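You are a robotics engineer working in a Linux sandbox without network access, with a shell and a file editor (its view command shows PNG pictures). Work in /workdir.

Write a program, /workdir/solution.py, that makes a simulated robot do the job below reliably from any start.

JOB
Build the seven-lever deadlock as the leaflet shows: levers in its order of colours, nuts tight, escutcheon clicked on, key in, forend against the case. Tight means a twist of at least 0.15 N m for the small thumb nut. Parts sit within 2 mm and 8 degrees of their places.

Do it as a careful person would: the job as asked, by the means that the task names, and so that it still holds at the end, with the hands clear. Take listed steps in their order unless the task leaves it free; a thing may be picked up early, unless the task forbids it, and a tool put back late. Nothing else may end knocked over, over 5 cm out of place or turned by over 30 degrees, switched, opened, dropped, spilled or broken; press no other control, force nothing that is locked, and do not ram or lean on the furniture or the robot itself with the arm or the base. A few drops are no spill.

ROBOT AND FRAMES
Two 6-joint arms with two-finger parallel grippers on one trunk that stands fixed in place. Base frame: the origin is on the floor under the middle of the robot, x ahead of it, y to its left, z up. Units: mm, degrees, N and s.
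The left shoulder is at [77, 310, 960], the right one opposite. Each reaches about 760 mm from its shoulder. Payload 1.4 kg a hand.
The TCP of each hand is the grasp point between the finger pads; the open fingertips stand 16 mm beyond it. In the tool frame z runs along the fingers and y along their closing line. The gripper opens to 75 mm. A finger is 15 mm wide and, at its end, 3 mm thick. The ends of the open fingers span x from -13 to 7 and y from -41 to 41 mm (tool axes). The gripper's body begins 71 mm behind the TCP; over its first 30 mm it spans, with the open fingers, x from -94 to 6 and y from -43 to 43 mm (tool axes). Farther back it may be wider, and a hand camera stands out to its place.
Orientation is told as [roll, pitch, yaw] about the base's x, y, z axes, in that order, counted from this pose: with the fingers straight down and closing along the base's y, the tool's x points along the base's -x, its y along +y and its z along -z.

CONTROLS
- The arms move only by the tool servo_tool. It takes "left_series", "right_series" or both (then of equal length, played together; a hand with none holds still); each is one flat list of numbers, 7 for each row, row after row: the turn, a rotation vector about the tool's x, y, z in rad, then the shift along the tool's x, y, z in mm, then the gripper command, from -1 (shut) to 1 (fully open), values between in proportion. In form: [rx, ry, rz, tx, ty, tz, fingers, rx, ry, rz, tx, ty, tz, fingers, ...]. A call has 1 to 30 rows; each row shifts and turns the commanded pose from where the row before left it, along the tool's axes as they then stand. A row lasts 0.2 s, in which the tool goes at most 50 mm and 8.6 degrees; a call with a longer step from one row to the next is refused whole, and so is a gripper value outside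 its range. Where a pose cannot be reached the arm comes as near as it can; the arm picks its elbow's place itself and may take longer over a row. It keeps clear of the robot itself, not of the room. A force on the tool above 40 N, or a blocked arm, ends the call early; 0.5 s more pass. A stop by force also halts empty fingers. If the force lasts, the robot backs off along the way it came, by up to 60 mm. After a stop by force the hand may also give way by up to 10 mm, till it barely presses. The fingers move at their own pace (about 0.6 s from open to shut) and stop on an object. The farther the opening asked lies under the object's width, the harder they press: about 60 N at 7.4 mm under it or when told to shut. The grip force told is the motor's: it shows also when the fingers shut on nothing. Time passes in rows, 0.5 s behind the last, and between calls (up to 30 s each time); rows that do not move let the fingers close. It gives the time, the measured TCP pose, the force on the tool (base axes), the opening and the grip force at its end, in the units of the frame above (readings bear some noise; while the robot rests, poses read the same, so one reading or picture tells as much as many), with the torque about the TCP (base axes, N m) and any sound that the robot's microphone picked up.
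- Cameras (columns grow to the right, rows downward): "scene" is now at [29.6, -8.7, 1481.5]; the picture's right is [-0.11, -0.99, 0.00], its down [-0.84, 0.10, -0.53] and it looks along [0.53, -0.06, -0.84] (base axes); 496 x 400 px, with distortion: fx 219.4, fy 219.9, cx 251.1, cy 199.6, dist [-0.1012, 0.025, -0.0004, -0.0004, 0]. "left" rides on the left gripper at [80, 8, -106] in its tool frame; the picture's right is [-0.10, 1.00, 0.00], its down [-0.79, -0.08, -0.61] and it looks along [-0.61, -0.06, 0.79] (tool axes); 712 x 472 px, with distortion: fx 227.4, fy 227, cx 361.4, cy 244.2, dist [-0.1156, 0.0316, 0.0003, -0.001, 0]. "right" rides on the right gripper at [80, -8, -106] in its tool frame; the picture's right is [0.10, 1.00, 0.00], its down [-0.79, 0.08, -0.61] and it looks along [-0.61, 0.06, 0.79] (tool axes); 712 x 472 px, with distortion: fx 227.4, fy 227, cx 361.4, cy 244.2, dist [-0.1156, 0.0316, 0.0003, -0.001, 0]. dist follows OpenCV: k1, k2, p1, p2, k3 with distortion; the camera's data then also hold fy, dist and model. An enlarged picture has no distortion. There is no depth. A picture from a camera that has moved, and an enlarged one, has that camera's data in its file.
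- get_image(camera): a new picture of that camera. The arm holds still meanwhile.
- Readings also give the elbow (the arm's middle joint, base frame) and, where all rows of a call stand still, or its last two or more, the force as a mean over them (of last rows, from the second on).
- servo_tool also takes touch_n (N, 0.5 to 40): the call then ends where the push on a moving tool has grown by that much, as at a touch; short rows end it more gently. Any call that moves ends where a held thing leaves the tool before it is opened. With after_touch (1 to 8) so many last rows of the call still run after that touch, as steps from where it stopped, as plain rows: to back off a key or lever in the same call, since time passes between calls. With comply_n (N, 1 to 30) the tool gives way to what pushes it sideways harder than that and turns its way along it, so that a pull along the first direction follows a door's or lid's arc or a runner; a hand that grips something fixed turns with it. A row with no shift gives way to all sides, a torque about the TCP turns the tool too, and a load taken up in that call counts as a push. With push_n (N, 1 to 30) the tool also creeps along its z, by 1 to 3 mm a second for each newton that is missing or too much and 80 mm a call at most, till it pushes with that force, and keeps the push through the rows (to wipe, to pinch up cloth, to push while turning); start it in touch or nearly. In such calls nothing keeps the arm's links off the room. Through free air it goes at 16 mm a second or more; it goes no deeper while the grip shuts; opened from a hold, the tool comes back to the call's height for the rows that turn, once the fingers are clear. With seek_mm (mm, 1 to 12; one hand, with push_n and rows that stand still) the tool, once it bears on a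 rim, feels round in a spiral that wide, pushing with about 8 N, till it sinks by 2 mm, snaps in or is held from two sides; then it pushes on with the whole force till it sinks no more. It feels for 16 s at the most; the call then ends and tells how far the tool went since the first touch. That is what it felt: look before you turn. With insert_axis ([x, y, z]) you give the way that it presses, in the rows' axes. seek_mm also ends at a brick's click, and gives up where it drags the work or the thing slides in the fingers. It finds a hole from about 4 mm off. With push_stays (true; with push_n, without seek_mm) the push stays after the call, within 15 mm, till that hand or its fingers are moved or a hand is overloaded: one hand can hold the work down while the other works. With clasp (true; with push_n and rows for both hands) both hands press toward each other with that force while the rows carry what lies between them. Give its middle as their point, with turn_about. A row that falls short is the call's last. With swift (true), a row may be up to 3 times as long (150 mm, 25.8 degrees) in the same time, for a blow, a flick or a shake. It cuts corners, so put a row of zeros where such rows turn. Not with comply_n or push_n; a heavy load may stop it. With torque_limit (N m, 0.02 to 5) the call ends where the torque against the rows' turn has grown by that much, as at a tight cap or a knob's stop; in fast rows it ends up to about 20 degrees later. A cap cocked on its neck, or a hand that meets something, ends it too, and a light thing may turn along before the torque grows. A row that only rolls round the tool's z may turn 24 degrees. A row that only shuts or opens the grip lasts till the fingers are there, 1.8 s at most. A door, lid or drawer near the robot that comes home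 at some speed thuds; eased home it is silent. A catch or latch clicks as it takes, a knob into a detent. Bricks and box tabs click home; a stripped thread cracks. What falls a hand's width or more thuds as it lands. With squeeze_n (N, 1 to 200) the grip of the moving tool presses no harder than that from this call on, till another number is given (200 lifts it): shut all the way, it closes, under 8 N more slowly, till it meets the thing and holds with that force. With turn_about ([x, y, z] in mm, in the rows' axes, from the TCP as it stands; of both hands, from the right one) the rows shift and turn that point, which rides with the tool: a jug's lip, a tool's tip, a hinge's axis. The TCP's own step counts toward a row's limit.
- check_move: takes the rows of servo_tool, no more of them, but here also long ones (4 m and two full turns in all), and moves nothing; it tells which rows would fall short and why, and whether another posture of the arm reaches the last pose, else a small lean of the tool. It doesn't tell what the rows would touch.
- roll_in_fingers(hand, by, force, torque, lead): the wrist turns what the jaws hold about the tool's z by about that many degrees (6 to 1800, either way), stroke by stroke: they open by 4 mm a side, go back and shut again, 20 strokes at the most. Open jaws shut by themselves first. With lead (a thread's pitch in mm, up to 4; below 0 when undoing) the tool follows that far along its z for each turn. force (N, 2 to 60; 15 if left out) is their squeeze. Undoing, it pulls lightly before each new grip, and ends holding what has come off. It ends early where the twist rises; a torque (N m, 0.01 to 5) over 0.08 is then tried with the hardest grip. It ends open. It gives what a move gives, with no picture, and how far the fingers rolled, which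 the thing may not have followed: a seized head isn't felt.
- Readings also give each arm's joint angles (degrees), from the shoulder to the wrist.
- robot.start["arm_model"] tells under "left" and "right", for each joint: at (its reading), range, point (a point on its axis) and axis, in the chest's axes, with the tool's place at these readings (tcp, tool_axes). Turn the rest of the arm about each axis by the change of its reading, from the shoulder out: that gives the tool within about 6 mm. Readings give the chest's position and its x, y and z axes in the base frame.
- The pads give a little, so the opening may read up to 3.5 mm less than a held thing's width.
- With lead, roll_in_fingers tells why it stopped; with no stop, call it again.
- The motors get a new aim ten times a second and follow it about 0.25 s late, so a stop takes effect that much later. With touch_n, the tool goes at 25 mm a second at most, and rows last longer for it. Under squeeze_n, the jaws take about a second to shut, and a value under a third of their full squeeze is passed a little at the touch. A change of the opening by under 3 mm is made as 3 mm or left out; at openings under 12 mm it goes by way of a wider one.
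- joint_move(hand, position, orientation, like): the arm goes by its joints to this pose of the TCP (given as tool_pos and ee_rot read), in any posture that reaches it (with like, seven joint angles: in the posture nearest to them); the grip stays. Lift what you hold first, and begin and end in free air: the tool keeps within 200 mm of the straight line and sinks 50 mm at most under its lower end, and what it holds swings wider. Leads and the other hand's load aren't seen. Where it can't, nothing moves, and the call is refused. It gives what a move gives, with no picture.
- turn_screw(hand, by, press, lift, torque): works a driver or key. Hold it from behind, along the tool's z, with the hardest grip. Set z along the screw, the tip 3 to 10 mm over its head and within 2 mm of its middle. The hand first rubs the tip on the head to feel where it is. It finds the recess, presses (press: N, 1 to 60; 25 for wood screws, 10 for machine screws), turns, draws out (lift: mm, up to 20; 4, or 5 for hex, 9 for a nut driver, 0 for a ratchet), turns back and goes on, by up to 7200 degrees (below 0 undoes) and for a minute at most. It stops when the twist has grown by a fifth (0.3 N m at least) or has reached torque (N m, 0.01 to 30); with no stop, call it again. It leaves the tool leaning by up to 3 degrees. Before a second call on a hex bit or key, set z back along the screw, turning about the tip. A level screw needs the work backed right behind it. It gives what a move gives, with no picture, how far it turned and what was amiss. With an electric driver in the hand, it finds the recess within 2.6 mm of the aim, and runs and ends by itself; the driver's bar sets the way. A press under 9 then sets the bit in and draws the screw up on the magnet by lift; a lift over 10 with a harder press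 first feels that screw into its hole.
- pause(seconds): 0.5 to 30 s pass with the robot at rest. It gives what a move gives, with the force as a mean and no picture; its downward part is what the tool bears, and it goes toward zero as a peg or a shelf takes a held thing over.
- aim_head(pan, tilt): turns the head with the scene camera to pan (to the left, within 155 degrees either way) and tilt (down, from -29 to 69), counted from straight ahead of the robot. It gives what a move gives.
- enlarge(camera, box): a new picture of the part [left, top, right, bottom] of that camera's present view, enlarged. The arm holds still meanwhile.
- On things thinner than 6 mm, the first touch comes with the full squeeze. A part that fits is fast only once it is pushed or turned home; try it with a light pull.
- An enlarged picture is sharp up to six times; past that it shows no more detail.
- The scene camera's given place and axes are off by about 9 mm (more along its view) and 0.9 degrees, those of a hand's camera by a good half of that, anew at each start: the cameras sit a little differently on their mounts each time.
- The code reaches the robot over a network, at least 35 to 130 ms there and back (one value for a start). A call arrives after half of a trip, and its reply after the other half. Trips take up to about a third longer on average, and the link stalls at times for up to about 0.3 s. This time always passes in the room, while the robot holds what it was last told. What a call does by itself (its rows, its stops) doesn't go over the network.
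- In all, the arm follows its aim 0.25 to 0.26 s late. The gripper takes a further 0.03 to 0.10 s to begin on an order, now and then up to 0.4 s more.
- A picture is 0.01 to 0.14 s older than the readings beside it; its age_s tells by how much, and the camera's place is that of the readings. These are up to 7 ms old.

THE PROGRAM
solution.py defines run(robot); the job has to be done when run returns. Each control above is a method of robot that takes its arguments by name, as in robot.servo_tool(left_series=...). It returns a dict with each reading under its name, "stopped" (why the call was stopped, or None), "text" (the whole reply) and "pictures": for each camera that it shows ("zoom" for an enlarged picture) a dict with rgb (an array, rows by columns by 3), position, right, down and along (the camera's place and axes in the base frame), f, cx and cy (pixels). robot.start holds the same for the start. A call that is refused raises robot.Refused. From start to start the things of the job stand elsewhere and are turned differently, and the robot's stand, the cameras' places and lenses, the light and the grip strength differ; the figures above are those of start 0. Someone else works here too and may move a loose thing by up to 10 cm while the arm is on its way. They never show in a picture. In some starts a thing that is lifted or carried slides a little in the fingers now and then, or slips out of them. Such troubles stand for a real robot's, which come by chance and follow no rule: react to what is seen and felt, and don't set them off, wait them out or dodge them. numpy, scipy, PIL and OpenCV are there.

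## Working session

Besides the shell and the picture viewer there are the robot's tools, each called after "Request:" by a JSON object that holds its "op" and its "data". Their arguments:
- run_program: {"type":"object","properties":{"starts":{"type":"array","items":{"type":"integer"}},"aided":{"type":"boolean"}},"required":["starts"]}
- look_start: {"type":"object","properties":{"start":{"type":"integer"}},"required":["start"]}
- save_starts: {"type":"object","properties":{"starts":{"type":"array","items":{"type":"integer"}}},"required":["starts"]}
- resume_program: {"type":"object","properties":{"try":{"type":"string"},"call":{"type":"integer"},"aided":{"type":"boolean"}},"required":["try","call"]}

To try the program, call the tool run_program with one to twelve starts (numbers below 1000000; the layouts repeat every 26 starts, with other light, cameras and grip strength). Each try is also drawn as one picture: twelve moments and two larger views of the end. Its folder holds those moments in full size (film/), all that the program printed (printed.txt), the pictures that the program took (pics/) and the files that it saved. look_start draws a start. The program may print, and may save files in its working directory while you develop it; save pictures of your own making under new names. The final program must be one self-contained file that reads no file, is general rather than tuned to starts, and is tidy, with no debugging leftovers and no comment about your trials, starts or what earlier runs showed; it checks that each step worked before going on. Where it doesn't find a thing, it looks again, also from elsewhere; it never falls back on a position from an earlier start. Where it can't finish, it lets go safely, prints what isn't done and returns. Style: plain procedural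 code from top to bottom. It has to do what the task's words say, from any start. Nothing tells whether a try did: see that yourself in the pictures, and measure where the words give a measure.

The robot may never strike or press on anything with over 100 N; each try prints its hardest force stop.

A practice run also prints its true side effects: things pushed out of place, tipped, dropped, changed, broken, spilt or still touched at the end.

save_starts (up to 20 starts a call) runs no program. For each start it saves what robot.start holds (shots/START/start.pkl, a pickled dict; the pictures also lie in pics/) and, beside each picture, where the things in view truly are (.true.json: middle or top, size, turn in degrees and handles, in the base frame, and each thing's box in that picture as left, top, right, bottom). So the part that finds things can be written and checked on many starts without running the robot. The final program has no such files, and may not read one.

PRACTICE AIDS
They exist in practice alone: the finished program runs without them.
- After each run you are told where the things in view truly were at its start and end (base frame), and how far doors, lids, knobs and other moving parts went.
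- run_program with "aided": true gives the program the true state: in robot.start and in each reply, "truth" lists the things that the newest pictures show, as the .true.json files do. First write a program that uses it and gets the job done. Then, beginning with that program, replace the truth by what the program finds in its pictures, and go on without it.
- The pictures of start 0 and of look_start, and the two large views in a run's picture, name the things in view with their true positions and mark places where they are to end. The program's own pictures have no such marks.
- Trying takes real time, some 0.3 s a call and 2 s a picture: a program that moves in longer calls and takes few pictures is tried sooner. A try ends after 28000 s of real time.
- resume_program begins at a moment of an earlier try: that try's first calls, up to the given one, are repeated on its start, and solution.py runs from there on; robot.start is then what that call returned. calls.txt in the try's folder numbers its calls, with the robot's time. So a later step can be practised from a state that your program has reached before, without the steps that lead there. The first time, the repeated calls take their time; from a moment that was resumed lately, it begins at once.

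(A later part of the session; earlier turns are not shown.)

```bash
cd /workdir; sed -n 1335,1456p solution.py; sed -n 866,945p solution.py; grep -n '"cover"\|"case":' solution.py | head -12; grep -n "^TILTS\|^WALL\|^RIM\|^TABLE\|^ON_EDGE" -A1 solution.py
```

```text
        for thing, q in calibration_tour(side):
            travel(side, forward(side, q), 35)
            view = look(side, corners(looks(thing), thing.pose, (45, 45, 0)))
            shot = SimpleNamespace(side=side, q=read_joints(side), thing=thing, view=view, hide=screens(view, []))
            if not add_sight(shot):
                unmatched.append(shot)
    for shot in unmatched:
        add_sight(shot)
    for side in S.arms:
        if sum(name == side for name, *_ in sights) < 2:
            raise Stuck(f"the {side} hand's camera does not find the case")


def near(point, without=None):
    return [t for t in S.things if t is not without and t is not S.held and np.linalg.norm(t.pose[:2, 3] - point[:2]) < 170]


def place_hand(side, T):
    """Takes it that the hand truly is at T."""
    S.arms[side].offset = inverse(side, T) - read_joints(side)


def least_score(thing):
    """The share of a thing's outline that has to be found: less for the clear cover, more for the plain guide."""
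    return {"cover": 0.38, "guide": 0.5}.get(thing.kind, 0.45)


def landmarks(without):
    """The lock, the empty stands and the parts on stands, each as a shape round its middle and the pose of that."""
    shapes = [placed(lock_shape(), of_kind("case")[0].pose), *[shape for shape in S.stands if len(shape["ends"])]]
    shapes += [placed(looks(t), t.pose) for t in S.things if t.stand is not None and t is not without]
    middles = [pose(corners(shape, np.eye(4)).mean(0)) for shape in shapes]
    return [(placed(shape, inv(F)), F) for shape, F in zip(shapes, middles)]


def known_marks(view, without):
    """The marks of the landmarks' edges in a view."""
    marks = []
    for shape, F in landmarks(without):
        guess = inv(view["pose"]) @ F
        T, score = refine(view, shape, guess, guess, (1, 1, 2, 4, 4, 4), reaches=(12, *REACHES))
        marks.append(edge_marks(view, shape, T if score > 0.4 else guess)[2])
    return np.concatenate(marks)


def shown_share(view, shape, T, hide):
    """How much of a shape's outline lies in the view and is not hidden."""
    return len(outline(view, shape, T, hide)[0]) / (len(outline(view, shape, T, margin=-1e4)[0]) + 1)


def take_bearings(view, thing, point):
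    """Corrects where a hand's view of a thing was taken from, by a landmark near the point; False where none shows."""
    hide = screens(view, [])
    for shape, F in sorted(landmarks(thing), key=lambda mark: np.linalg.norm(mark[1][:2, 3] - point[:2]))[:3]:
        guess = inv(view["pose"]) @ F
        if shown_share(view, shape, guess, hide) > 0.6:
            fits = [search(view, shape, guess @ flat(z=z), 14, 0, (1, 1, 2, 6, 6, 6), hide, 2) for z in (-7, 0, 7)]
            T, score = max(fits, key=lambda fit: fit[1])
            if score > 0.5:
                view["pose"] = shifted(view["pose"], (F - view["pose"] @ T)[:3, 3])
                place_hand(view["name"], view["pose"] @ inv(S.arms[view["name"]].mount))
                return True
    return False


def float_of(thing, T, play):
    """How far a part that seems to be perched at T is above what it lies on, within play."""
    return np.clip(hover(height_maps(thing)["tight"], apply(T, surface(thing.shape["quads"], 2.0))), -play, play)


def locate(side, thing):
    """Measures a loose thing's pose with a hand's camera; False where it is not there."""
    rest, sway, astray = rest_of(thing), 5 if thing.perched else 0.5, thing.perched or thing.stray
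    shape, L, spread = placed(looks(thing), rest), thing.pose @ inv(rest), (sway, sway, 4, 6, 6, 3)
    halves = (0, 180) if not thing.sure and thing.kind in ("guide", "escutcheon", "forend", "cover", "key") else (0,)
    for radius, turn, heights in ((9, 10, (0,)), (24, 20, (-7, 0, 7))):
        view = look(side, corners(shape, L, np.r_[1, 1, 0] * (40 if astray else radius + 3)))
        play = 2 if astray and take_bearings(view, thing, L[:3, 3]) else 10
        C, hide = inv(view["pose"]), screens(view, near(L[:3, 3], thing))
        turn *= thing.kind != "nut" or abs(rest[2, 2]) < 0.5
        fits = [max((search(view, shape, C @ L @ flat(z=z, yaw=yaw), radius, turn, spread, hide) for z in heights), key=lambda fit: fit[1])
                for yaw in halves]
        T, score = fits[int(fits[-1][1] > fits[0][1] + 0.1 * (thing.stand is not None))]
        if thing.kind == "lever" and not thing.sure and score > 0.35:
            T, score = fit_cut(view, thing, T, spread, hide)
        if score > least_score(thing) and (not thing.perched or own_share(view, shape, T, hide, known_marks(view, thing)) > 0.6 * score):
            break
    else:
        return False
    if thing.kind in CORE_SPOTS and not thing.sure:
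        thing.colour = face_colour(view, T @ rest, CORE_SPOTS[thing.kind])
    W = view["pose"] @ T
    if thing.perched:
        error = float_of(thing, W @ rest, play)
    else:
        W, error = flat(*W[:3, 3], yaw_of(W)), W[2, 3] - L[2, 3]
    place_hand(side, shifted(hand(side), (0, 0, -error)))
    thing.pose, thing.sure = shifted(W, (0, 0, -error)) @ rest, True
    return True


def search_views(last):
    """Views in which to look for a lost thing, each with the middle and half size of what it shows."""
    if last is not None:
        yield look_round(last, 90), last, 80
        park()
        yield top_view(), TOP[:3, 3], TOP_HALF
    spots = [np.array([x, y, TABLE]) for x in (230, 400, 570, 720) for y in range(-425, 426, 170)]
    for spot in spots if last is None else sorted(spots, key=lambda spot: np.linalg.norm(spot - last)):
        yield look_round(spot, 110), spot, 100


def find_missing():
    """Looks with the hands for the parts that the scene camera does not show."""
    views = search_views(None)
    while missing := [kind for kind, count in KIT.items() if len(of_kind(kind)) < count]:
        view, centre, half = next(views, (None, None, None))
        if centre is None:
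            raise Stuck(f"the {missing[0]} is nowhere to be seen")
        if view:
            add_missing(view, centre, half)



def of_kind(*kinds):
    return [thing for thing in S.things if thing.kind in kinds]


def looks(thing):
    """The thing with its stand as a camera sees it: the cover hides nothing."""
    shape = {**thing.shape, "quads": thing.shape["quads"][:0]} if thing.kind == "cover" else thing.shape
    return shape if thing.stand is None else join(shape, thing.stand)


def rest_of(thing):
    """The rest that is nearest to how a part lies."""
    return max(RESTS[thing.kind], key=lambda rest: rest[2, :3] @ thing.pose[2, :3])


def is_squat(thing, rest):
    """Whether a part lies steadily in that rest, rather than standing on a narrow side."""
    size = np.ptp(apply(rest, thing.shape["quads"]), axis=(0, 1))
    return size[2] < 1.5 * size[:2].min()


def middle_of(thing, T=None):
    return corners(thing.shape, thing.pose if T is None else T).mean(0)


def maps_of(shapes, wide=10):
    """The heights of shapes over the top, in tenths of a mm: as they are, widened by 2.5 mm, and widened by wide."""
    quads = np.concatenate([shape["quads"] for shape in shapes])
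    quads = quads[np.cross(quads[:, 2] - quads[:, 0], quads[:, 3] - quads[:, 1])[:, 2] > 1e-3]
    for _ in range(8):
        steep = np.abs(quads[:, [0, 3], 2] - quads[:, [1, 2], 2]).max(1) > 1.5
        a, b, c, d = quads[steep].transpose(1, 0, 2)
        halves = [np.stack([a, (a + b) / 2, (c + d) / 2, d], 1), np.stack([(a + b) / 2, b, c, (c + d) / 2], 1)]
        quads = np.roll(np.concatenate([quads[~steep], *halves]), 1, 1)
    top = np.zeros(MAP_SIZE[::-1], np.uint16)
    for quad in quads[np.argsort(quads[..., 2].max(1))]:
        cv2.fillConvexPoly(top, np.int32((quad[:, :2] - MAP_LOW) / CELL * 8), max(10 * (quad[:, 2].max() - TABLE), 0), shift=3)
    disc = cv2.getStructuringElement(cv2.MORPH_ELLIPSE, (11, 11))
    return {"tight": top, "near": cv2.dilate(top, disc), "wide": cv2.dilate(top, np.ones((int(2 * wide / CELL) + 1,) * 2, np.uint8))}


def height_maps(without=None, wide=10):
    """The heights of all that stands on the top."""
    shapes = [ROBOT, *S.stands, *[placed(WALL, t.pose) for t in of_kind("case")]]
    shapes += [placed(t.stand, t.pose) for t in S.things if t.stand is not None]
    shapes += [placed(t.shape, t.pose) for t in S.things if t is not without and t is not S.held]
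    return maps_of(shapes + [placed(GUIDE_ROOM, t.pose) for t in of_kind("guide") if t.built], wide)


def bare_room(top):
    """A map of how far the top is bare all round."""
    return cv2.distanceTransform(np.uint8(top == 0), cv2.DIST_L2, 3) * CELL


def map_at(grid, points):
    i = np.clip(np.round((points[:, :2] - MAP_LOW) / CELL).astype(int), 0, MAP_SIZE - 1)
    return grid[i[:, 1], i[:, 0]]


def heights_at(top, points):
    """How high things stand at the points; the trunk leaves room under it."""
    heights = TABLE + map_at(top, points) / 10
    return np.where((heights == TRUNK_Z) & (points[:, 2] < TRUNK_LOW - 15), TABLE, heights)


def headroom(top, points):
    """How far the points could be lowered before one of them meets something."""
    return (points[:, 2] - heights_at(top, points)).min()


def hover(top, points):
    """How far a part's points are above what they lie on, but for a few that may lie against or under something higher."""
    over = points[:, 2] - heights_at(top, points)
    sunk = over < -11
    return over[~sunk].min() if sunk.mean() < 0.12 else over.min()


def both_sides(points, opening):
338:    "case": case_shape(),
343:    "cover": cover_shape(),
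356:    "cover": [(180, 0, 0)],
366:    "cover": (18.0, join(block(-35, 35, -27, 27, -18, -8), block(-35, 35, -17.9, -12.1, -8, 0), block(-35, 35, 12.1, 17.9, -8, 0))),
372:    "case": SHAPES["case"],
376:    "cover": STANDS["cover"][1],
874:    shape = {**thing.shape, "quads": thing.shape["quads"][:0]} if thing.kind == "cover" else thing.shape
1042:KIT = {"case": 1, "key": 1, "forend": 1, "cover": 1, "slide": 1, "lever": 7, "guide": 1, "escutcheon": 1, "nut": 2}
1123:        shape = stand if kind == "cover" else looks(thing)
1359:    return {"cover": 0.38, "guide": 0.5}.get(thing.kind, 0.45)
1409:    halves = (0, 180) if not thing.sure and thing.kind in ("guide", "escutcheon", "forend", "cover", "key") else (0,)
1477:        if thing.kind == "cover":
241:TABLE = 740.0
242-FLOOR, RIM, LEVER, TAIL, COVER = 25.0, 48.0, 2.62, 3.5, 4.0
--
385:WALL = block(-900, -620, -600, 600, 0, 700)
386-# The trunk that carries the arms, and the head's mast.
--
1036:ON_EDGE = ("key", "forend")    # parts that stand on edge, and show only that edge to the hand that holds them
1037-# How a part may be tilted that leans on something.
1038:TILTS = [(0, 0), *product([0], (-15, 15, -30, 30)), *product((-22, 22, -42, 42), [0]), *product((-20, 20), repeat=2)]
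1039-# Where the colour of a lever, of the guide and of a nut is read.
```

```bash
cd /workdir; grep -n "def case_shape" -A24 solution.py; grep -n "def cover_shape" -A8 solution.py; cat dev/harness.py; for d in runs/*_start*/log.txt; do n=$(echo $d | sed 's/.*start\([0-9]*\).*/\1/'); if [ $((n%26)) = 6 ] && grep -q "CHECKPOINT" $d; then echo $d $(grep CHECKPOINT $d | tail -1 | cut -c1-50) $(grep "CHECKPOINT cover" $d | cut -c1-40); fi; done; grep -n "^def look(" -A32 solution.py; grep -n "^def view_of" -A24 solution.py; grep -n "^def top_view" -A30 solution.py; grep -n "^def look_round" -A18 solution.py;  grep -n "^def viewpoints" -A22 solution.py; cat runs/088_start188/pics/502_zoom.json
```

```text
256:def case_shape():
257-    x, y = POCKET
258-    wall = [(-50, -29), (-47.24, -29), (-47.24, 26.24), (47.24, 26.24), (47.24, 23.57), (50, 23.57), (50, 29), (-50, 29)]
259-    return join(cushion(-65.9, 43.4, -51.27, 51.27, -0.5, 7.6, 2.15),
260-                *[solid(circle(-56.24, side * 41.12, 12, 6, -7.5), 7, 11.36) for side in (-1, 1)],
261-                block(-41.87, 31.84, -38.6, -29.35, 7, 28.9), block(-41.87, 31.84, 29.35, 38.6, 7, 28.9),
262-                block(-46, 37.5, -28.1, 28.1, 7, 21.8), block(-50, 50, -29, 29, 21.8, FLOOR),
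263-                solid(wall, FLOOR, 47.6), block(-47.24, 47.24, -29, -26.24, FLOOR, 33.5), block(47.24, 50, -29, -3.4, FLOOR, 47.6),
264-                solid(rect(x - 10, x + 10, y - 11.1, y + 11.1), FLOOR, FLOOR + 3, [rect(x - 8.55, x + 8.55, y - 9.5, y + 9.5)]),
265-                pin(*PIVOT, 6, FLOOR, PIVOT_TOP, 4.16, 1.92), upright(pin(-16.8, 35.5, 4, 50, 59, 2.4, 1.6)),
266-                *[solid(circle(*stud, 9.07), FLOOR, RIM) for stud in STUDS], *[pin(*stud, 5, RIM, STUD_TOP, 3, 1.2) for stud in STUDS])
267-
268-
269-def lever_shape(cut):
270-    depth, half = BELLIES[cut]
271-    belly = [(5 + half * t, -12 + depth * (1 - t * t)) for t in np.linspace(-1, 1, 7)]
272-    edge = [(-31, 5.8), (-31, -5.8), (-25, -9), (-14, -12), *belly, (30, -12), (31, -10.5), (31, 9), (27, 12), (-14, 12), (-25, 9)]
273-    low, high = 0.95 * (cut - 2) - 2, 0.95 * (cut - 2) + 2
274-    gate = [(3.8, -4), (9.6, -4), (9.6, low), (14, low), (14, -4), (19.8, -4), (19.8, 4), (14, 4), (14, high), (9.6, high), (9.6, 4), (3.8, 4)]
275-    return solid(edge, 0, LEVER, [circle(-23, 0, 6.5), gate])
276-
277-
278-def slide_shape():
279-    tail = [(-53.5, -10), (-22.6, -10), (-22.6, -6), (-12.3, -6), (-12.3, -10), (22.75, -10), (22.75, 10), (-53.5, 10)]
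280-    stump = [(z, rect(-5.5 - r, -5.5 + r, -r, r)) for z, r in ((TAIL, 2.43), (20.8, 2.43), (22.4, 1.45))]
284:def cover_shape():
285-    x, y = POCKET
286-    holes = [circle(*PIVOT, 6.6), rect(x - 7.4, x + 7.4, y - 9.85, y + 9.85), *[circle(*stud, 5.8) for stud in STUDS]]
287-    return solid(rect(-50, 50, -29, 29, 2), 0, COVER, holes)
288-
289-
290-def key_shape():
291-    bow = circle(0, 0, 2, 32) * (12.8, 10.9) + (0, 58.8)
292-    return join(solid(circle(0, 0, 5.5), 0, 48), block(-1.2, 1.2, -9.4, -2.5, 0.8, 17), solid(circle(0, 0, 7.9), 36.7, 39.2),
import sys,pickle,time,traceback,os,json; sys.path.insert(0,'/workdir/dev')
import numpy as np, cv2
import full as F
from full import S
np.set_printoptions(precision=1,suppress=True,linewidth=200)
H=dict(calls=0,n=0,view=None,depth=0); LOG=open('log.txt','w'); os.makedirs('v',exist_ok=True); T0=time.time()
def fmt(x):
    if isinstance(x,np.ndarray) and x.shape==(4,4): return f"[{x[0,3]:.1f} {x[1,3]:.1f} {x[2,3]:.1f}|{' '.join(f'{a:.1f}' for a in F.rotvec(x[:3,:3]))}]"
    if isinstance(x,(float,np.floating)): return f'{x:.2f}'
    if hasattr(x,'kind'): return x.kind
    if isinstance(x,(tuple,list)): return '('+' '.join(fmt(a) for a in x[:8])+')'
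    if isinstance(x,dict): return '{}'
    return str(x)
def note(*a):
    if a[0]=='ORDER': S.order=list(a[1]); return save('ready')
    if a[0]=='TRACE': return LOG.write(traceback.format_exc())
    if a[0]=='SAVE': return save(a[1])
    print(f"{H['calls']} {S.now['time_s']:.0f}s v{H['n']}",*[fmt(x) for x in a],file=LOG,flush=True)
F.note=note
def overlay(view,shape,T,screens,im,col):
    X,al=F.edge_points(shape,*F.outline(view,shape,T,screens,step=4))
    if not len(X): return
    P,uv,n=F.project_edges(view,T,X,al); off,w=F.nearest_edges(view,uv,n,1.0)
    for p,ww in zip(uv,w): cv2.circle(im,(int(p[0]*16),int(p[1]*16)),12,col if ww>0.3 else (255,0,0),-1,cv2.LINE_AA,4)
PEND=[]
def flush(keep=0):
    while len(PEND)>keep: flush1(PEND.pop(0))
def flush1(v):
    im=(255*(v['rgb']/255.)**.7).astype(np.uint8)
    fits=v.get('fits',{})
    if v['name']=='scene' and v['size'][0]>1000:
        for t in S.things: overlay(v,t.shape,F.inv(v['pose'])@t.pose if t.kind!='leaflet' else t.seen,None,im,(0,255,255))
    else:
        for k,(sh,T,scr,s) in enumerate(fits.values()):
            overlay(v,sh,T,scr,im,[(0,255,255),(255,255,0),(255,0,255)][k%3]); cv2.putText(im,f'{s:.2f}',(80+50*k,14),0,.5,(255,255,0),1)
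    cv2.imwrite(f"v/{v['n']}.jpg",im[...,::-1])
    pickle.dump({**{k:v[k] for k in('f','c','pose','name','hand','opening')},'png':cv2.imencode('.jpg',v['rgb'],[1,97])[1],'fits':[(len(sh['ends']),T,s) for sh,T,scr,s in fits.values()],'held':v['held']},open(f"v/{v['n']}.pkl",'wb'))
def viewer(f):
    def g(*a,**k):
        flush(1); v=f(*a,**k); H['n']+=1; v['n']=H['n']; PEND.append(v); s=v['name']
        v['hand']=F.hand(s) if s!='scene' else None; v['opening']=S.now.get(s+'_opening'); v['held']=S.held and S.held.kind; return v
    return g
F.look=viewer(F.look); F.top_view=viewer(F.top_view)
_refine=F.refine_in
def refine(sights,shape,T,*a,**k):
    T,s=_refine(sights,shape,T,*a,**k); key=len(shape['ends'])
    for view,C,screens in sights:
        d=view.setdefault('fits',{})
        if key not in d or s>d[key][3]: d[key]=(shape,C@T,screens,s)
    return T,s
F.refine_in=refine
_command=F.command
def command(control,**a):
    H['calls']+=1; r=_command(control,**a)
    ex=[l for l in r['text'].split('\n') if not l.startswith(('left_','right_','chest','head','time','stops so far','stopped in')) and 'allow a turn' not in l and l.strip()]
    if r.get('stopped') or (ex and control not in('enlarge','get_image')): note('!',control,str(r.get('stopped'))[:110],' / '.join(ex)[:300])
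    return r
F.command=command
def save(name):
    d={k:v for k,v in vars(S).items() if k!='robot'}; d['now']={k:v for k,v in S.now.items() if k not in('pictures','truth')}
    pickle.dump((d,H['calls'],H['n']),open(f"cp_{H['calls']}.pkl",'wb')); note('CHECKPOINT',name,f'real {time.time()-T0:.0f}')
def load(robot,path):
    d,H['calls'],H['n']=pickle.load(open(path,'rb')); vars(S).update(d); S.robot=robot; S.now.update(robot.start); vars(S).setdefault('watching',None)
    for a in S.arms.values(): a.aim=np.r_[a.aim,np.zeros(6)][:12]
    for t in S.things:
        if t.kind!='lever': t.shape=F.SHAPES[t.kind]
        vars(t).setdefault('perched',False); vars(t).setdefault('stray',False); vars(t).setdefault('colour',np.log([120.,100,45] if t.kind=='nut' else [159.,158,146])); vars(t).setdefault('home',t.pose)
        if t.stand is not None: t.stand=F.STANDS[t.kind][1]
    if not hasattr(S,'ground'): S.ground=cv2.convexHull(np.float32(np.concatenate([F.corners(F.looks(t),t.pose)[:,:2] for t in S.things]+[s['quads'].reshape(-1,3)[:,:2] for s in S.stands])))
def guard(f):
    def run(robot):
        try: f(robot)
        except Exception: print(traceback.format_exc()[-900:]); LOG.write(traceback.format_exc())
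        flush(); LOG.flush()
    return run
GL=[]
_glide=F.glide
def glide(side,goals,free=True,extra=0.0):
    arm=S.arms[side]; q0=F.joints(side); a0=arm.aim.copy(); r=_glide(side,goals,free,extra); q1=F.joints(side)
    with open('glide.txt','a') as f, np.printoptions(precision=2,floatmode='fixed',sign=' '):
        print(H['calls'],side[0],len(goals),'F' if free else 'C','q',q1.round(),'sag',arm.sag.round(1),'err',q1-goals[-1],'lag',arm.aim[:6]-F.read_joints(side),'mm',(F.hand(side)-F.forward(side,goals[-1]))[:3,3].round(1),'f',np.array(S.now[side+'_wrist_force']).round(0),file=f)
    return r
F.glide=glide
def photo(n=3,sides=('left','right'),dist=60):
    case=F.of_kind('case')[0]
    for side in sides:
        maps=F.height_maps(); opts=F.viewpoints(side,F.apply(case.pose,(0,0,40)),maps,dist); vis=[]
        for _ in range(min(n,len(opts))):
            sp=[min([np.linalg.norm(q-v) for v in vis],default=-abs(q[5])) for q in opts]; vis.append(opts[int(np.argmax(sp))])
            S.arms[side].opening=75; F.travel(side,F.forward(side,vis[-1]),20); F.look_at_lock(side)
def nutyaw(): return [t["yaw"] for t in S.now.get("truth") or [] if "nut" in t["name"] and t["centre"][2] > 780]
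F.nutyaw=nutyaw
_plan=F.plan_for
def plan_for(t,fine=False):
    H['plans']=H.get('plans',0)+(not fine)
    if H['plans']>H.get('most',999): raise F.Stuck('plan limit')
    return _plan(t,fine)
F.plan_for=plan_for
_find=F.find_again
def find_again(t):
    S.seek=True; save('lost '+t.kind); S.seek=False; _find(t)
F.find_again=find_again
def drops(chance):
    put=F.put_in; done=set(); rng=np.random.default_rng()
    def put_in(side,t,width):
        if id(t) not in done:
            done.add(id(t))
            if rng.random()<chance.get(t.kind,0):
                way=F.way_over(side,F.hand(side),F.shifted(F.hand_for(t,t.clear+4),(0,0,6)),F.travel.__defaults__[0]); u=rng.random()
                F.glide(side,way[:max(1,int(u*len(way)))]); note('DROP',t.kind,u,F.held_pose())
                S.held=None; F.set_jaws(side,width+5); F.set_jaws(side,0); S.held=t
                if S.now[side+'_opening']<0.4*width: raise F.Slipped
                note('REGRIPPED'); raise F.Slipped
        return put(side,t,width)
    F.put_in=put_in
def go_on(path,count=99):
    def run(robot):
        H['most']=8*count; load(robot,path); to_do=[t for t in S.order if not t.built][:count]
        try:
            if getattr(S,'seek',False): F.find_again(to_do[0])
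            for t in to_do:
                F.install(t)
                if t.kind=='nut': save('nut'); F.tighten(t)
                save(t.kind)
            F.park()
        except F.Stuck as e: F.give_up(e,'rest')
    return guard(run)
runs/026_start6/log.txt 349 738s v94 CHECKPOINT nut real 889 326 686s v87 CHECKPOINT cover real 832
runs/034_start6/log.txt 338 842s v86 CHECKPOINT lever real 1443
runs/052_start58/log.txt 741 1734s v180 CHECKPOINT forend real 1788 333 677s v91 CHECKPOINT cover real 775
runs/058_start32/log.txt 720 1716s v174 CHECKPOINT forend real 1836 301 630s v79 CHECKPOINT cover real 735
runs/059_start84/log.txt 809 1982s v189 CHECKPOINT forend real 2044 377 872s v93 CHECKPOINT cover real 979
runs/074_start136/log.txt 736 2036s v181 CHECKPOINT lost forend real 2646 388 892s v94 CHECKPOINT cover real 1046
831:def look(name, points):
832-    """An enlarged view round the points (base frame)."""
833-    uv = lens_pixels(name, apply(inv(eye(name)), points))
834-    uv = np.clip(uv, 0, S.lenses[name]["size"])
835-    return {**make_view(enlarge(name, uv.min(0), uv.max(0))), "pose": eye(name), "name": name}
836-
837-
838-def corners(shape, T, margin=0.0):
839-    points = np.concatenate([shape["quads"].reshape(-1, 3), shape["ends"].reshape(-1, 3)])
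840-    low, high = points.min(0) - margin, points.max(0) + margin
841-    return apply(T, [np.where([k & 1, k & 2, k & 4], high, low) for k in range(8)])
842-
843-
844-# ---------------------------------------------------------------- room for the hands
845-CELL = 0.5
846-MAP_LOW, MAP_SIZE = np.array([0.0, -750.0]), np.array([2000, 3000])
847-PARK = {"left": tool_pose((250, 410, 980)), "right": tool_pose((250, -470, 980))}
848-
849-
850-def surface(quads, step):
851-    """Points spread over faces."""
852-    points = []
853-    for a, b, c, d in quads:
854-        n, m = (int(max(np.linalg.norm(p), np.linalg.norm(q)) / step) + 2 for p, q in ((b - a, c - d), (d - a, c - b)))
855-        u, v = (g.reshape(-1, 1) for g in np.meshgrid(np.linspace(0, 1, n), np.linspace(0, 1, m)))
856-        points.append((a + u * (b - a)) * (1 - v) + (d + u * (c - d)) * v)
857-    return np.unique(np.concatenate(points).round(1), axis=0)
858-
859-
860-FINGER_POINTS = surface(SHAPES["finger"]["quads"], 2.0)
861-FINGER_POINTS[:, 0] -= np.clip(-3 - FINGER_POINTS[:, 0] / 2, 0, 2)
862-ROOT_POINTS = surface(block(-96, 6, 1.5, 23, -71, -56)["quads"], 12.0)
863-HAND_CAMERA = placed(block(-11, 11, -32, 32, -23, 0), pose((80, 0, -106), rot((0, -37.5, 0))))
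1061:def top_view():
1062-    """The whole work top in one sharp view from the scene camera."""
1063-    lens = S.lenses["scene"]
1064-    rim = apply(TOP, [(x * TOP_HALF[0], y * TOP_HALF[1], z) for x in (-1, 1) for y in (-1, 0, 1) for z in (0, 40)])
1065-    uv = np.clip(lens_pixels("scene", apply(inv(S.head), rim)), 0, lens["size"])
1066-    tile = lens["size"] * max(lens["f"] / 1250, 1 / 6)
1067-    low, high = uv.min(0), uv.max(0) - tile
1068-    xs, ys = (np.linspace(a, b, int(np.ceil((b - a) / t / 0.92)) + 1) for a, b, t in zip(low, high, tile))
1069-    pics = [enlarge("scene", np.array([x, y]), np.array([x, y]) + tile) for y in ys for x in xs]
1070-    return {**make_view(stitch(pics, 1300.0)), "pose": S.head, "name": "scene"}
1071-
1072-
1073-def lay_flat(C, thing, T, z):
1074-    """The level pose at height z that shows to the camera at C as T (camera frame) does."""
1075-    W = C @ T
1076-    mid = corners(looks(thing), np.eye(4)).mean(0) * (thing.kind != "leaflet")
1077-    origin, seen = C[:3, 3], apply(W, mid)
1078-    level = pose(R=W[:3, :3]) if thing.kind == "leaflet" else flat(yaw=yaw_of(W))
1079-    return shifted(level, origin + (seen - origin) * (z + mid[2] - origin[2]) / (seen[2] - origin[2]) - apply(level, mid))
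1080-
1081-
1082-def face_colour(view, T, spots):
1083-    """The median log colour at spots of a face with pose T (camera frame)."""
1084-    uv = np.clip(np.round(pixels(view, apply(T, spots))).astype(int), 0, view["size"] - 1)
1085-    return np.log(np.median(view["rgb"][uv[:, 1], uv[:, 0]], 0) + 8.0)
1086-
1087-
1088-def lever_colour(view, lever):
1089-    """A lever's colour in a view of the scene camera, from the part of it that the robot does not hide."""
1090-    C = inv(view["pose"])
1091-    shown = ~hidden(apply(C, apply(lever.pose, LEVER_SPOTS) - (6, 0, 0)), apply(C, ROBOT["quads"]))
1247:def look_round(point, radius):
1248-    """A hand camera's view of the top within radius of the point, or None where no hand can have one."""
1249-    maps, over = height_maps(), (max(point[0], 310), point[1])
1250-    for distance in (1.2 * radius, 1.2 * radius + 60, 1.2 * radius + 120):
1251-        aim = np.array([min(over[0], 700), over[1], TABLE + 20])
1252-        options = [(side, q) for side in SIGN for q in viewpoints(side, aim, maps, distance)]
1253-        if options:
1254-            cameras = [(forward(side, q) @ S.arms[side].mount)[:3, 3] for side, q in options]
1255-            costs = [np.linalg.norm(C[:2] - over) + 60 * (side != S.working) for C, (side, _) in zip(cameras, options)]
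1256-            side, q = options[int(np.argmin(costs))]
1257-            S.arms[side].opening = 75.0
1258-            travel(side, forward(side, q), 25)
1259-            return look(side, corners(block(-radius, radius, -radius, radius, 0, 30), flat(*point[:2], TABLE)))
1260-    return None
1261-
1262-
1263-def adjust(sights, mounts, head):
1264-    """Fits the joints' offsets, the cameras' poses and the landmarks' places to all sights of the landmarks."""
1265-    marks = list({id(thing): thing for _, _, thing, _ in sights}.values())
1235:def viewpoints(side, point, maps, distance=100.0):
1236-    """Joint angles at which the hand's camera has the point in view from well above."""
1237-    found = []
1238-    for yaw in range(-120, 121, 20):
1239-        for lean in (0, -20, -40):
1240-            T = tool_pose(point, yaw, lean) @ flat(-15 + 0.7 * lean, 0, -distance)
1241-            q = inverse(side, T)
1242-            if joint_room(q) > 8 and hand_room(maps, T, 75, "wide") > 35:
1243-                found.append(q)
1244-    return found
1245-
1246-
1247-def look_round(point, radius):
1248-    """A hand camera's view of the top within radius of the point, or None where no hand can have one."""
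1249-    maps, over = height_maps(), (max(point[0], 310), point[1])
1250-    for distance in (1.2 * radius, 1.2 * radius + 60, 1.2 * radius + 120):
1251-        aim = np.array([min(over[0], 700), over[1], TABLE + 20])
1252-        options = [(side, q) for side in SIGN for q in viewpoints(side, aim, maps, distance)]
1253-        if options:
1254-            cameras = [(forward(side, q) @ S.arms[side].mount)[:3, 3] for side, q in options]
1255-            costs = [np.linalg.norm(C[:2] - over) + 60 * (side != S.working) for C, (side, _) in zip(cameras, options)]
1256-            side, q = options[int(np.argmin(costs))]
1257-            S.arms[side].opening = 75.0
{"position": [471.9, 11.8, 950.8], "right": [0.9592, 0.2823, 0.0152], "down": [0.2119, -0.7535, 0.6224], "along": [0.1872, -0.5938, -0.7826], "f": 345.3, "cx": 332.1, "cy": 345.1, "age_s": 0.05}
```

```bash
cd /workdir; python3 - <<'E'
import cv2,numpy as np
ims=[]
for n in (359,365,405,407,410,439,446,469,473,475,502,513):
    im=cv2.imread(f'runs/088_start188/pics/{n}_zoom.png'); im=cv2.resize((255*(im/255.)**.7).astype(np.uint8),(560,371),interpolation=cv2.INTER_AREA); cv2.putText(im,str(n),(4,16),0,.6,(0,255,255),2); ims.append(im)
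cv2.imwrite('pics/m.png',np.vstack([np.hstack(ims[i:i+3]) for i in range(0,12,3)]))
E
for f in own_share weakest_share refine refine_in scan blanked screens; do grep -n "^def $f(" -A26 solution.py | awk 'NR>1 && /-def /{exit} {print}'; done
```

```text
555:def own_share(view, shape, T, screens, known):
556-    """The share of a shape's outline that is found away from the known marks of edges that would also show without it."""
557-    uv, n, marks = edge_marks(view, shape, T, screens, 3.0)
558-    found, own = nearest_edges(view, uv, n, 1)[1], cKDTree(known).query(marks)[0] > 3
559-    return (found[own].sum() + 5 * found.mean()) / (own.sum() + 5)
560-
561-
542:def weakest_share(view, shape, T, screens):
543-    """The share of a shape's outline that is found among its edges of the direction where that is least."""
544-    _, uv, n = project_edges(view, T, *edge_points(shape, *outline(view, shape, T, screens)))
545-    facing = (n @ [np.cos(np.arange(8) * np.pi / 8), np.sin(np.arange(8) * np.pi / 8)]) ** 4
546-    return (nearest_edges(view, uv, n, 1)[1] @ facing / facing.sum(0)).min()
547-
548-
537:def refine(view, shape, T, prior, spread, screens=None, reaches=REACHES):
538-    """The same for one view, with T in its frame."""
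539-    return refine_in([(view, np.eye(4), screens)], shape, T, prior, spread, reaches)
540-
541-
510:def refine_in(sights, shape, T, prior, spread, reaches=REACHES):
511-    """Moves the shape's pose T onto the edges in some sights, each a view, the way from T's frame to the view's, and its screens.
512-
513-    spread: how far it may be from prior, as turns about and shifts along the shape's axes.
514-    Gives the pose and the share of its outline that was found.
515-    """
516-    centre = (shape["ends"].min((0, 1)) + shape["ends"].max((0, 1))) / 2
517-    stiff = 1 / np.asarray(spread, float) ** 2
518-    score = 0.0
519-    for k, reach in enumerate(reaches):
520-        if k % 2 == 0:
521-            edges = [(view, C, *edge_points(shape, *outline(view, shape, C @ T, screens))) for view, C, screens in sights]
522-        if sum(len(X) for _, _, X, _ in edges) < 20:
523-            return T, 0.0
524-        for _ in range(3):
525-            rows = [edge_rows(view, C @ T, X, along, centre, reach) for view, C, X, along in edges if len(X)]
526-            J, off, w = (np.concatenate(part) for part in zip(*rows))
527-            score = w.mean()
528-            w = w / (12 * reach ** 2)
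529-            D = inv(T) @ prior
530-            pull = np.r_[rotvec(D[:3, :3]), apply(D, centre) - centre]
531-            d = np.linalg.solve(J.T @ (J * w[:, None]) + np.diag(stiff), J.T @ (w * off) + stiff * pull)
532-            R = rot(d[:3])
533-            T = T @ pose(centre - R @ centre + d[3:], R)
534-    return T, score
535-
536-
598:def scan(view, shape, guess, radius, turn, screens=None, count=3):
599-    """The likeliest poses of a shape that is slid in its xy plane by up to radius and turned in it by up to turn."""
600-    X, _ = edge_points(shape, *outline(view, shape, guess, screens, margin=-1e4))
601-    if len(X) < 12:
602-        return []
603-    F = guess @ flat(z=np.median(X[:, 2]))
604-    if F[2, 3] < 30:
605-        return []
606-    eye = inv(F)[:3, 3]
607-    cell = 2.8 * F[2, 3] / view["f"]
608-    step = np.degrees(2.5 * cell / np.linalg.norm(X[:, :2], axis=1).max())
609-    n = int(np.ceil(turn / step - 0.5))
610-    yaws = np.arange(-n, n + 1) * turn / (n + 0.5)
611-    patterns = []
612-    for yaw in yaws:
613-        T = guess @ flat(yaw=yaw)
614-        X, along = edge_points(shape, *outline(view, shape, T, screens, step=6.0, margin=-1e4))
615-        a, b = (apply(inv(F) @ T, p) - eye for p in (X, X + 0.05 * along))
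616-        a, b = (eye[:2] - p[:, :2] * eye[2] / p[:, 2:] for p in (a, b))
617-        way = np.round(np.arctan2(b[:, 0] - a[:, 0], a[:, 1] - b[:, 1]) / np.pi * 12).astype(int) % 12
618-        patterns.append(np.c_[way, np.clip(np.round(a / cell), -400, 400).astype(int)])
619-    r = np.ceil(np.ones(2) * radius / cell).astype(int)
620-    pad = np.abs(np.concatenate(patterns)[:, 1:]).max(0)
621-    maps = plane_edges(view, F, r + pad, cell)
622-    found = []
623-    for yaw, pattern in zip(yaws, patterns):
624-        total = np.zeros(2 * r[::-1] + 1, np.float32)
575:def blanked(view, quads):
576-    """The view with what the faces (camera frame) cover left out of scans."""
577-    mask = view["mask"].copy()
578-    for quad in pixels(view, quads[quads[..., 2].min(1) > 15]):
579-        cv2.fillConvexPoly(mask, np.int32(quad), 0)
580-    return {**view, "mask": cv2.erode(mask, np.ones((9, 9), np.uint8))}
581-
582-
1145:def screens(view, things):
1146-    """The faces of the things, of the empty stands, of the robot and of the hands that are out, in the view's frame."""
1147-    quads = [shape["quads"] for shape in (ROBOT, *S.stands)] + [apply(t.pose, looks(t)["quads"]) for t in things]
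1148-    quads += [apply(hand(side), fingers(S.now[side + "_opening"])["quads"]) for side in (S.working, S.watching) if side]
1149-    if S.working not in (view["name"], None):
1150-        quads.append(apply(hand(S.working), BODY["quads"]))
1151-    return apply(inv(view["pose"]), np.concatenate(quads))
1152-
1153-
```

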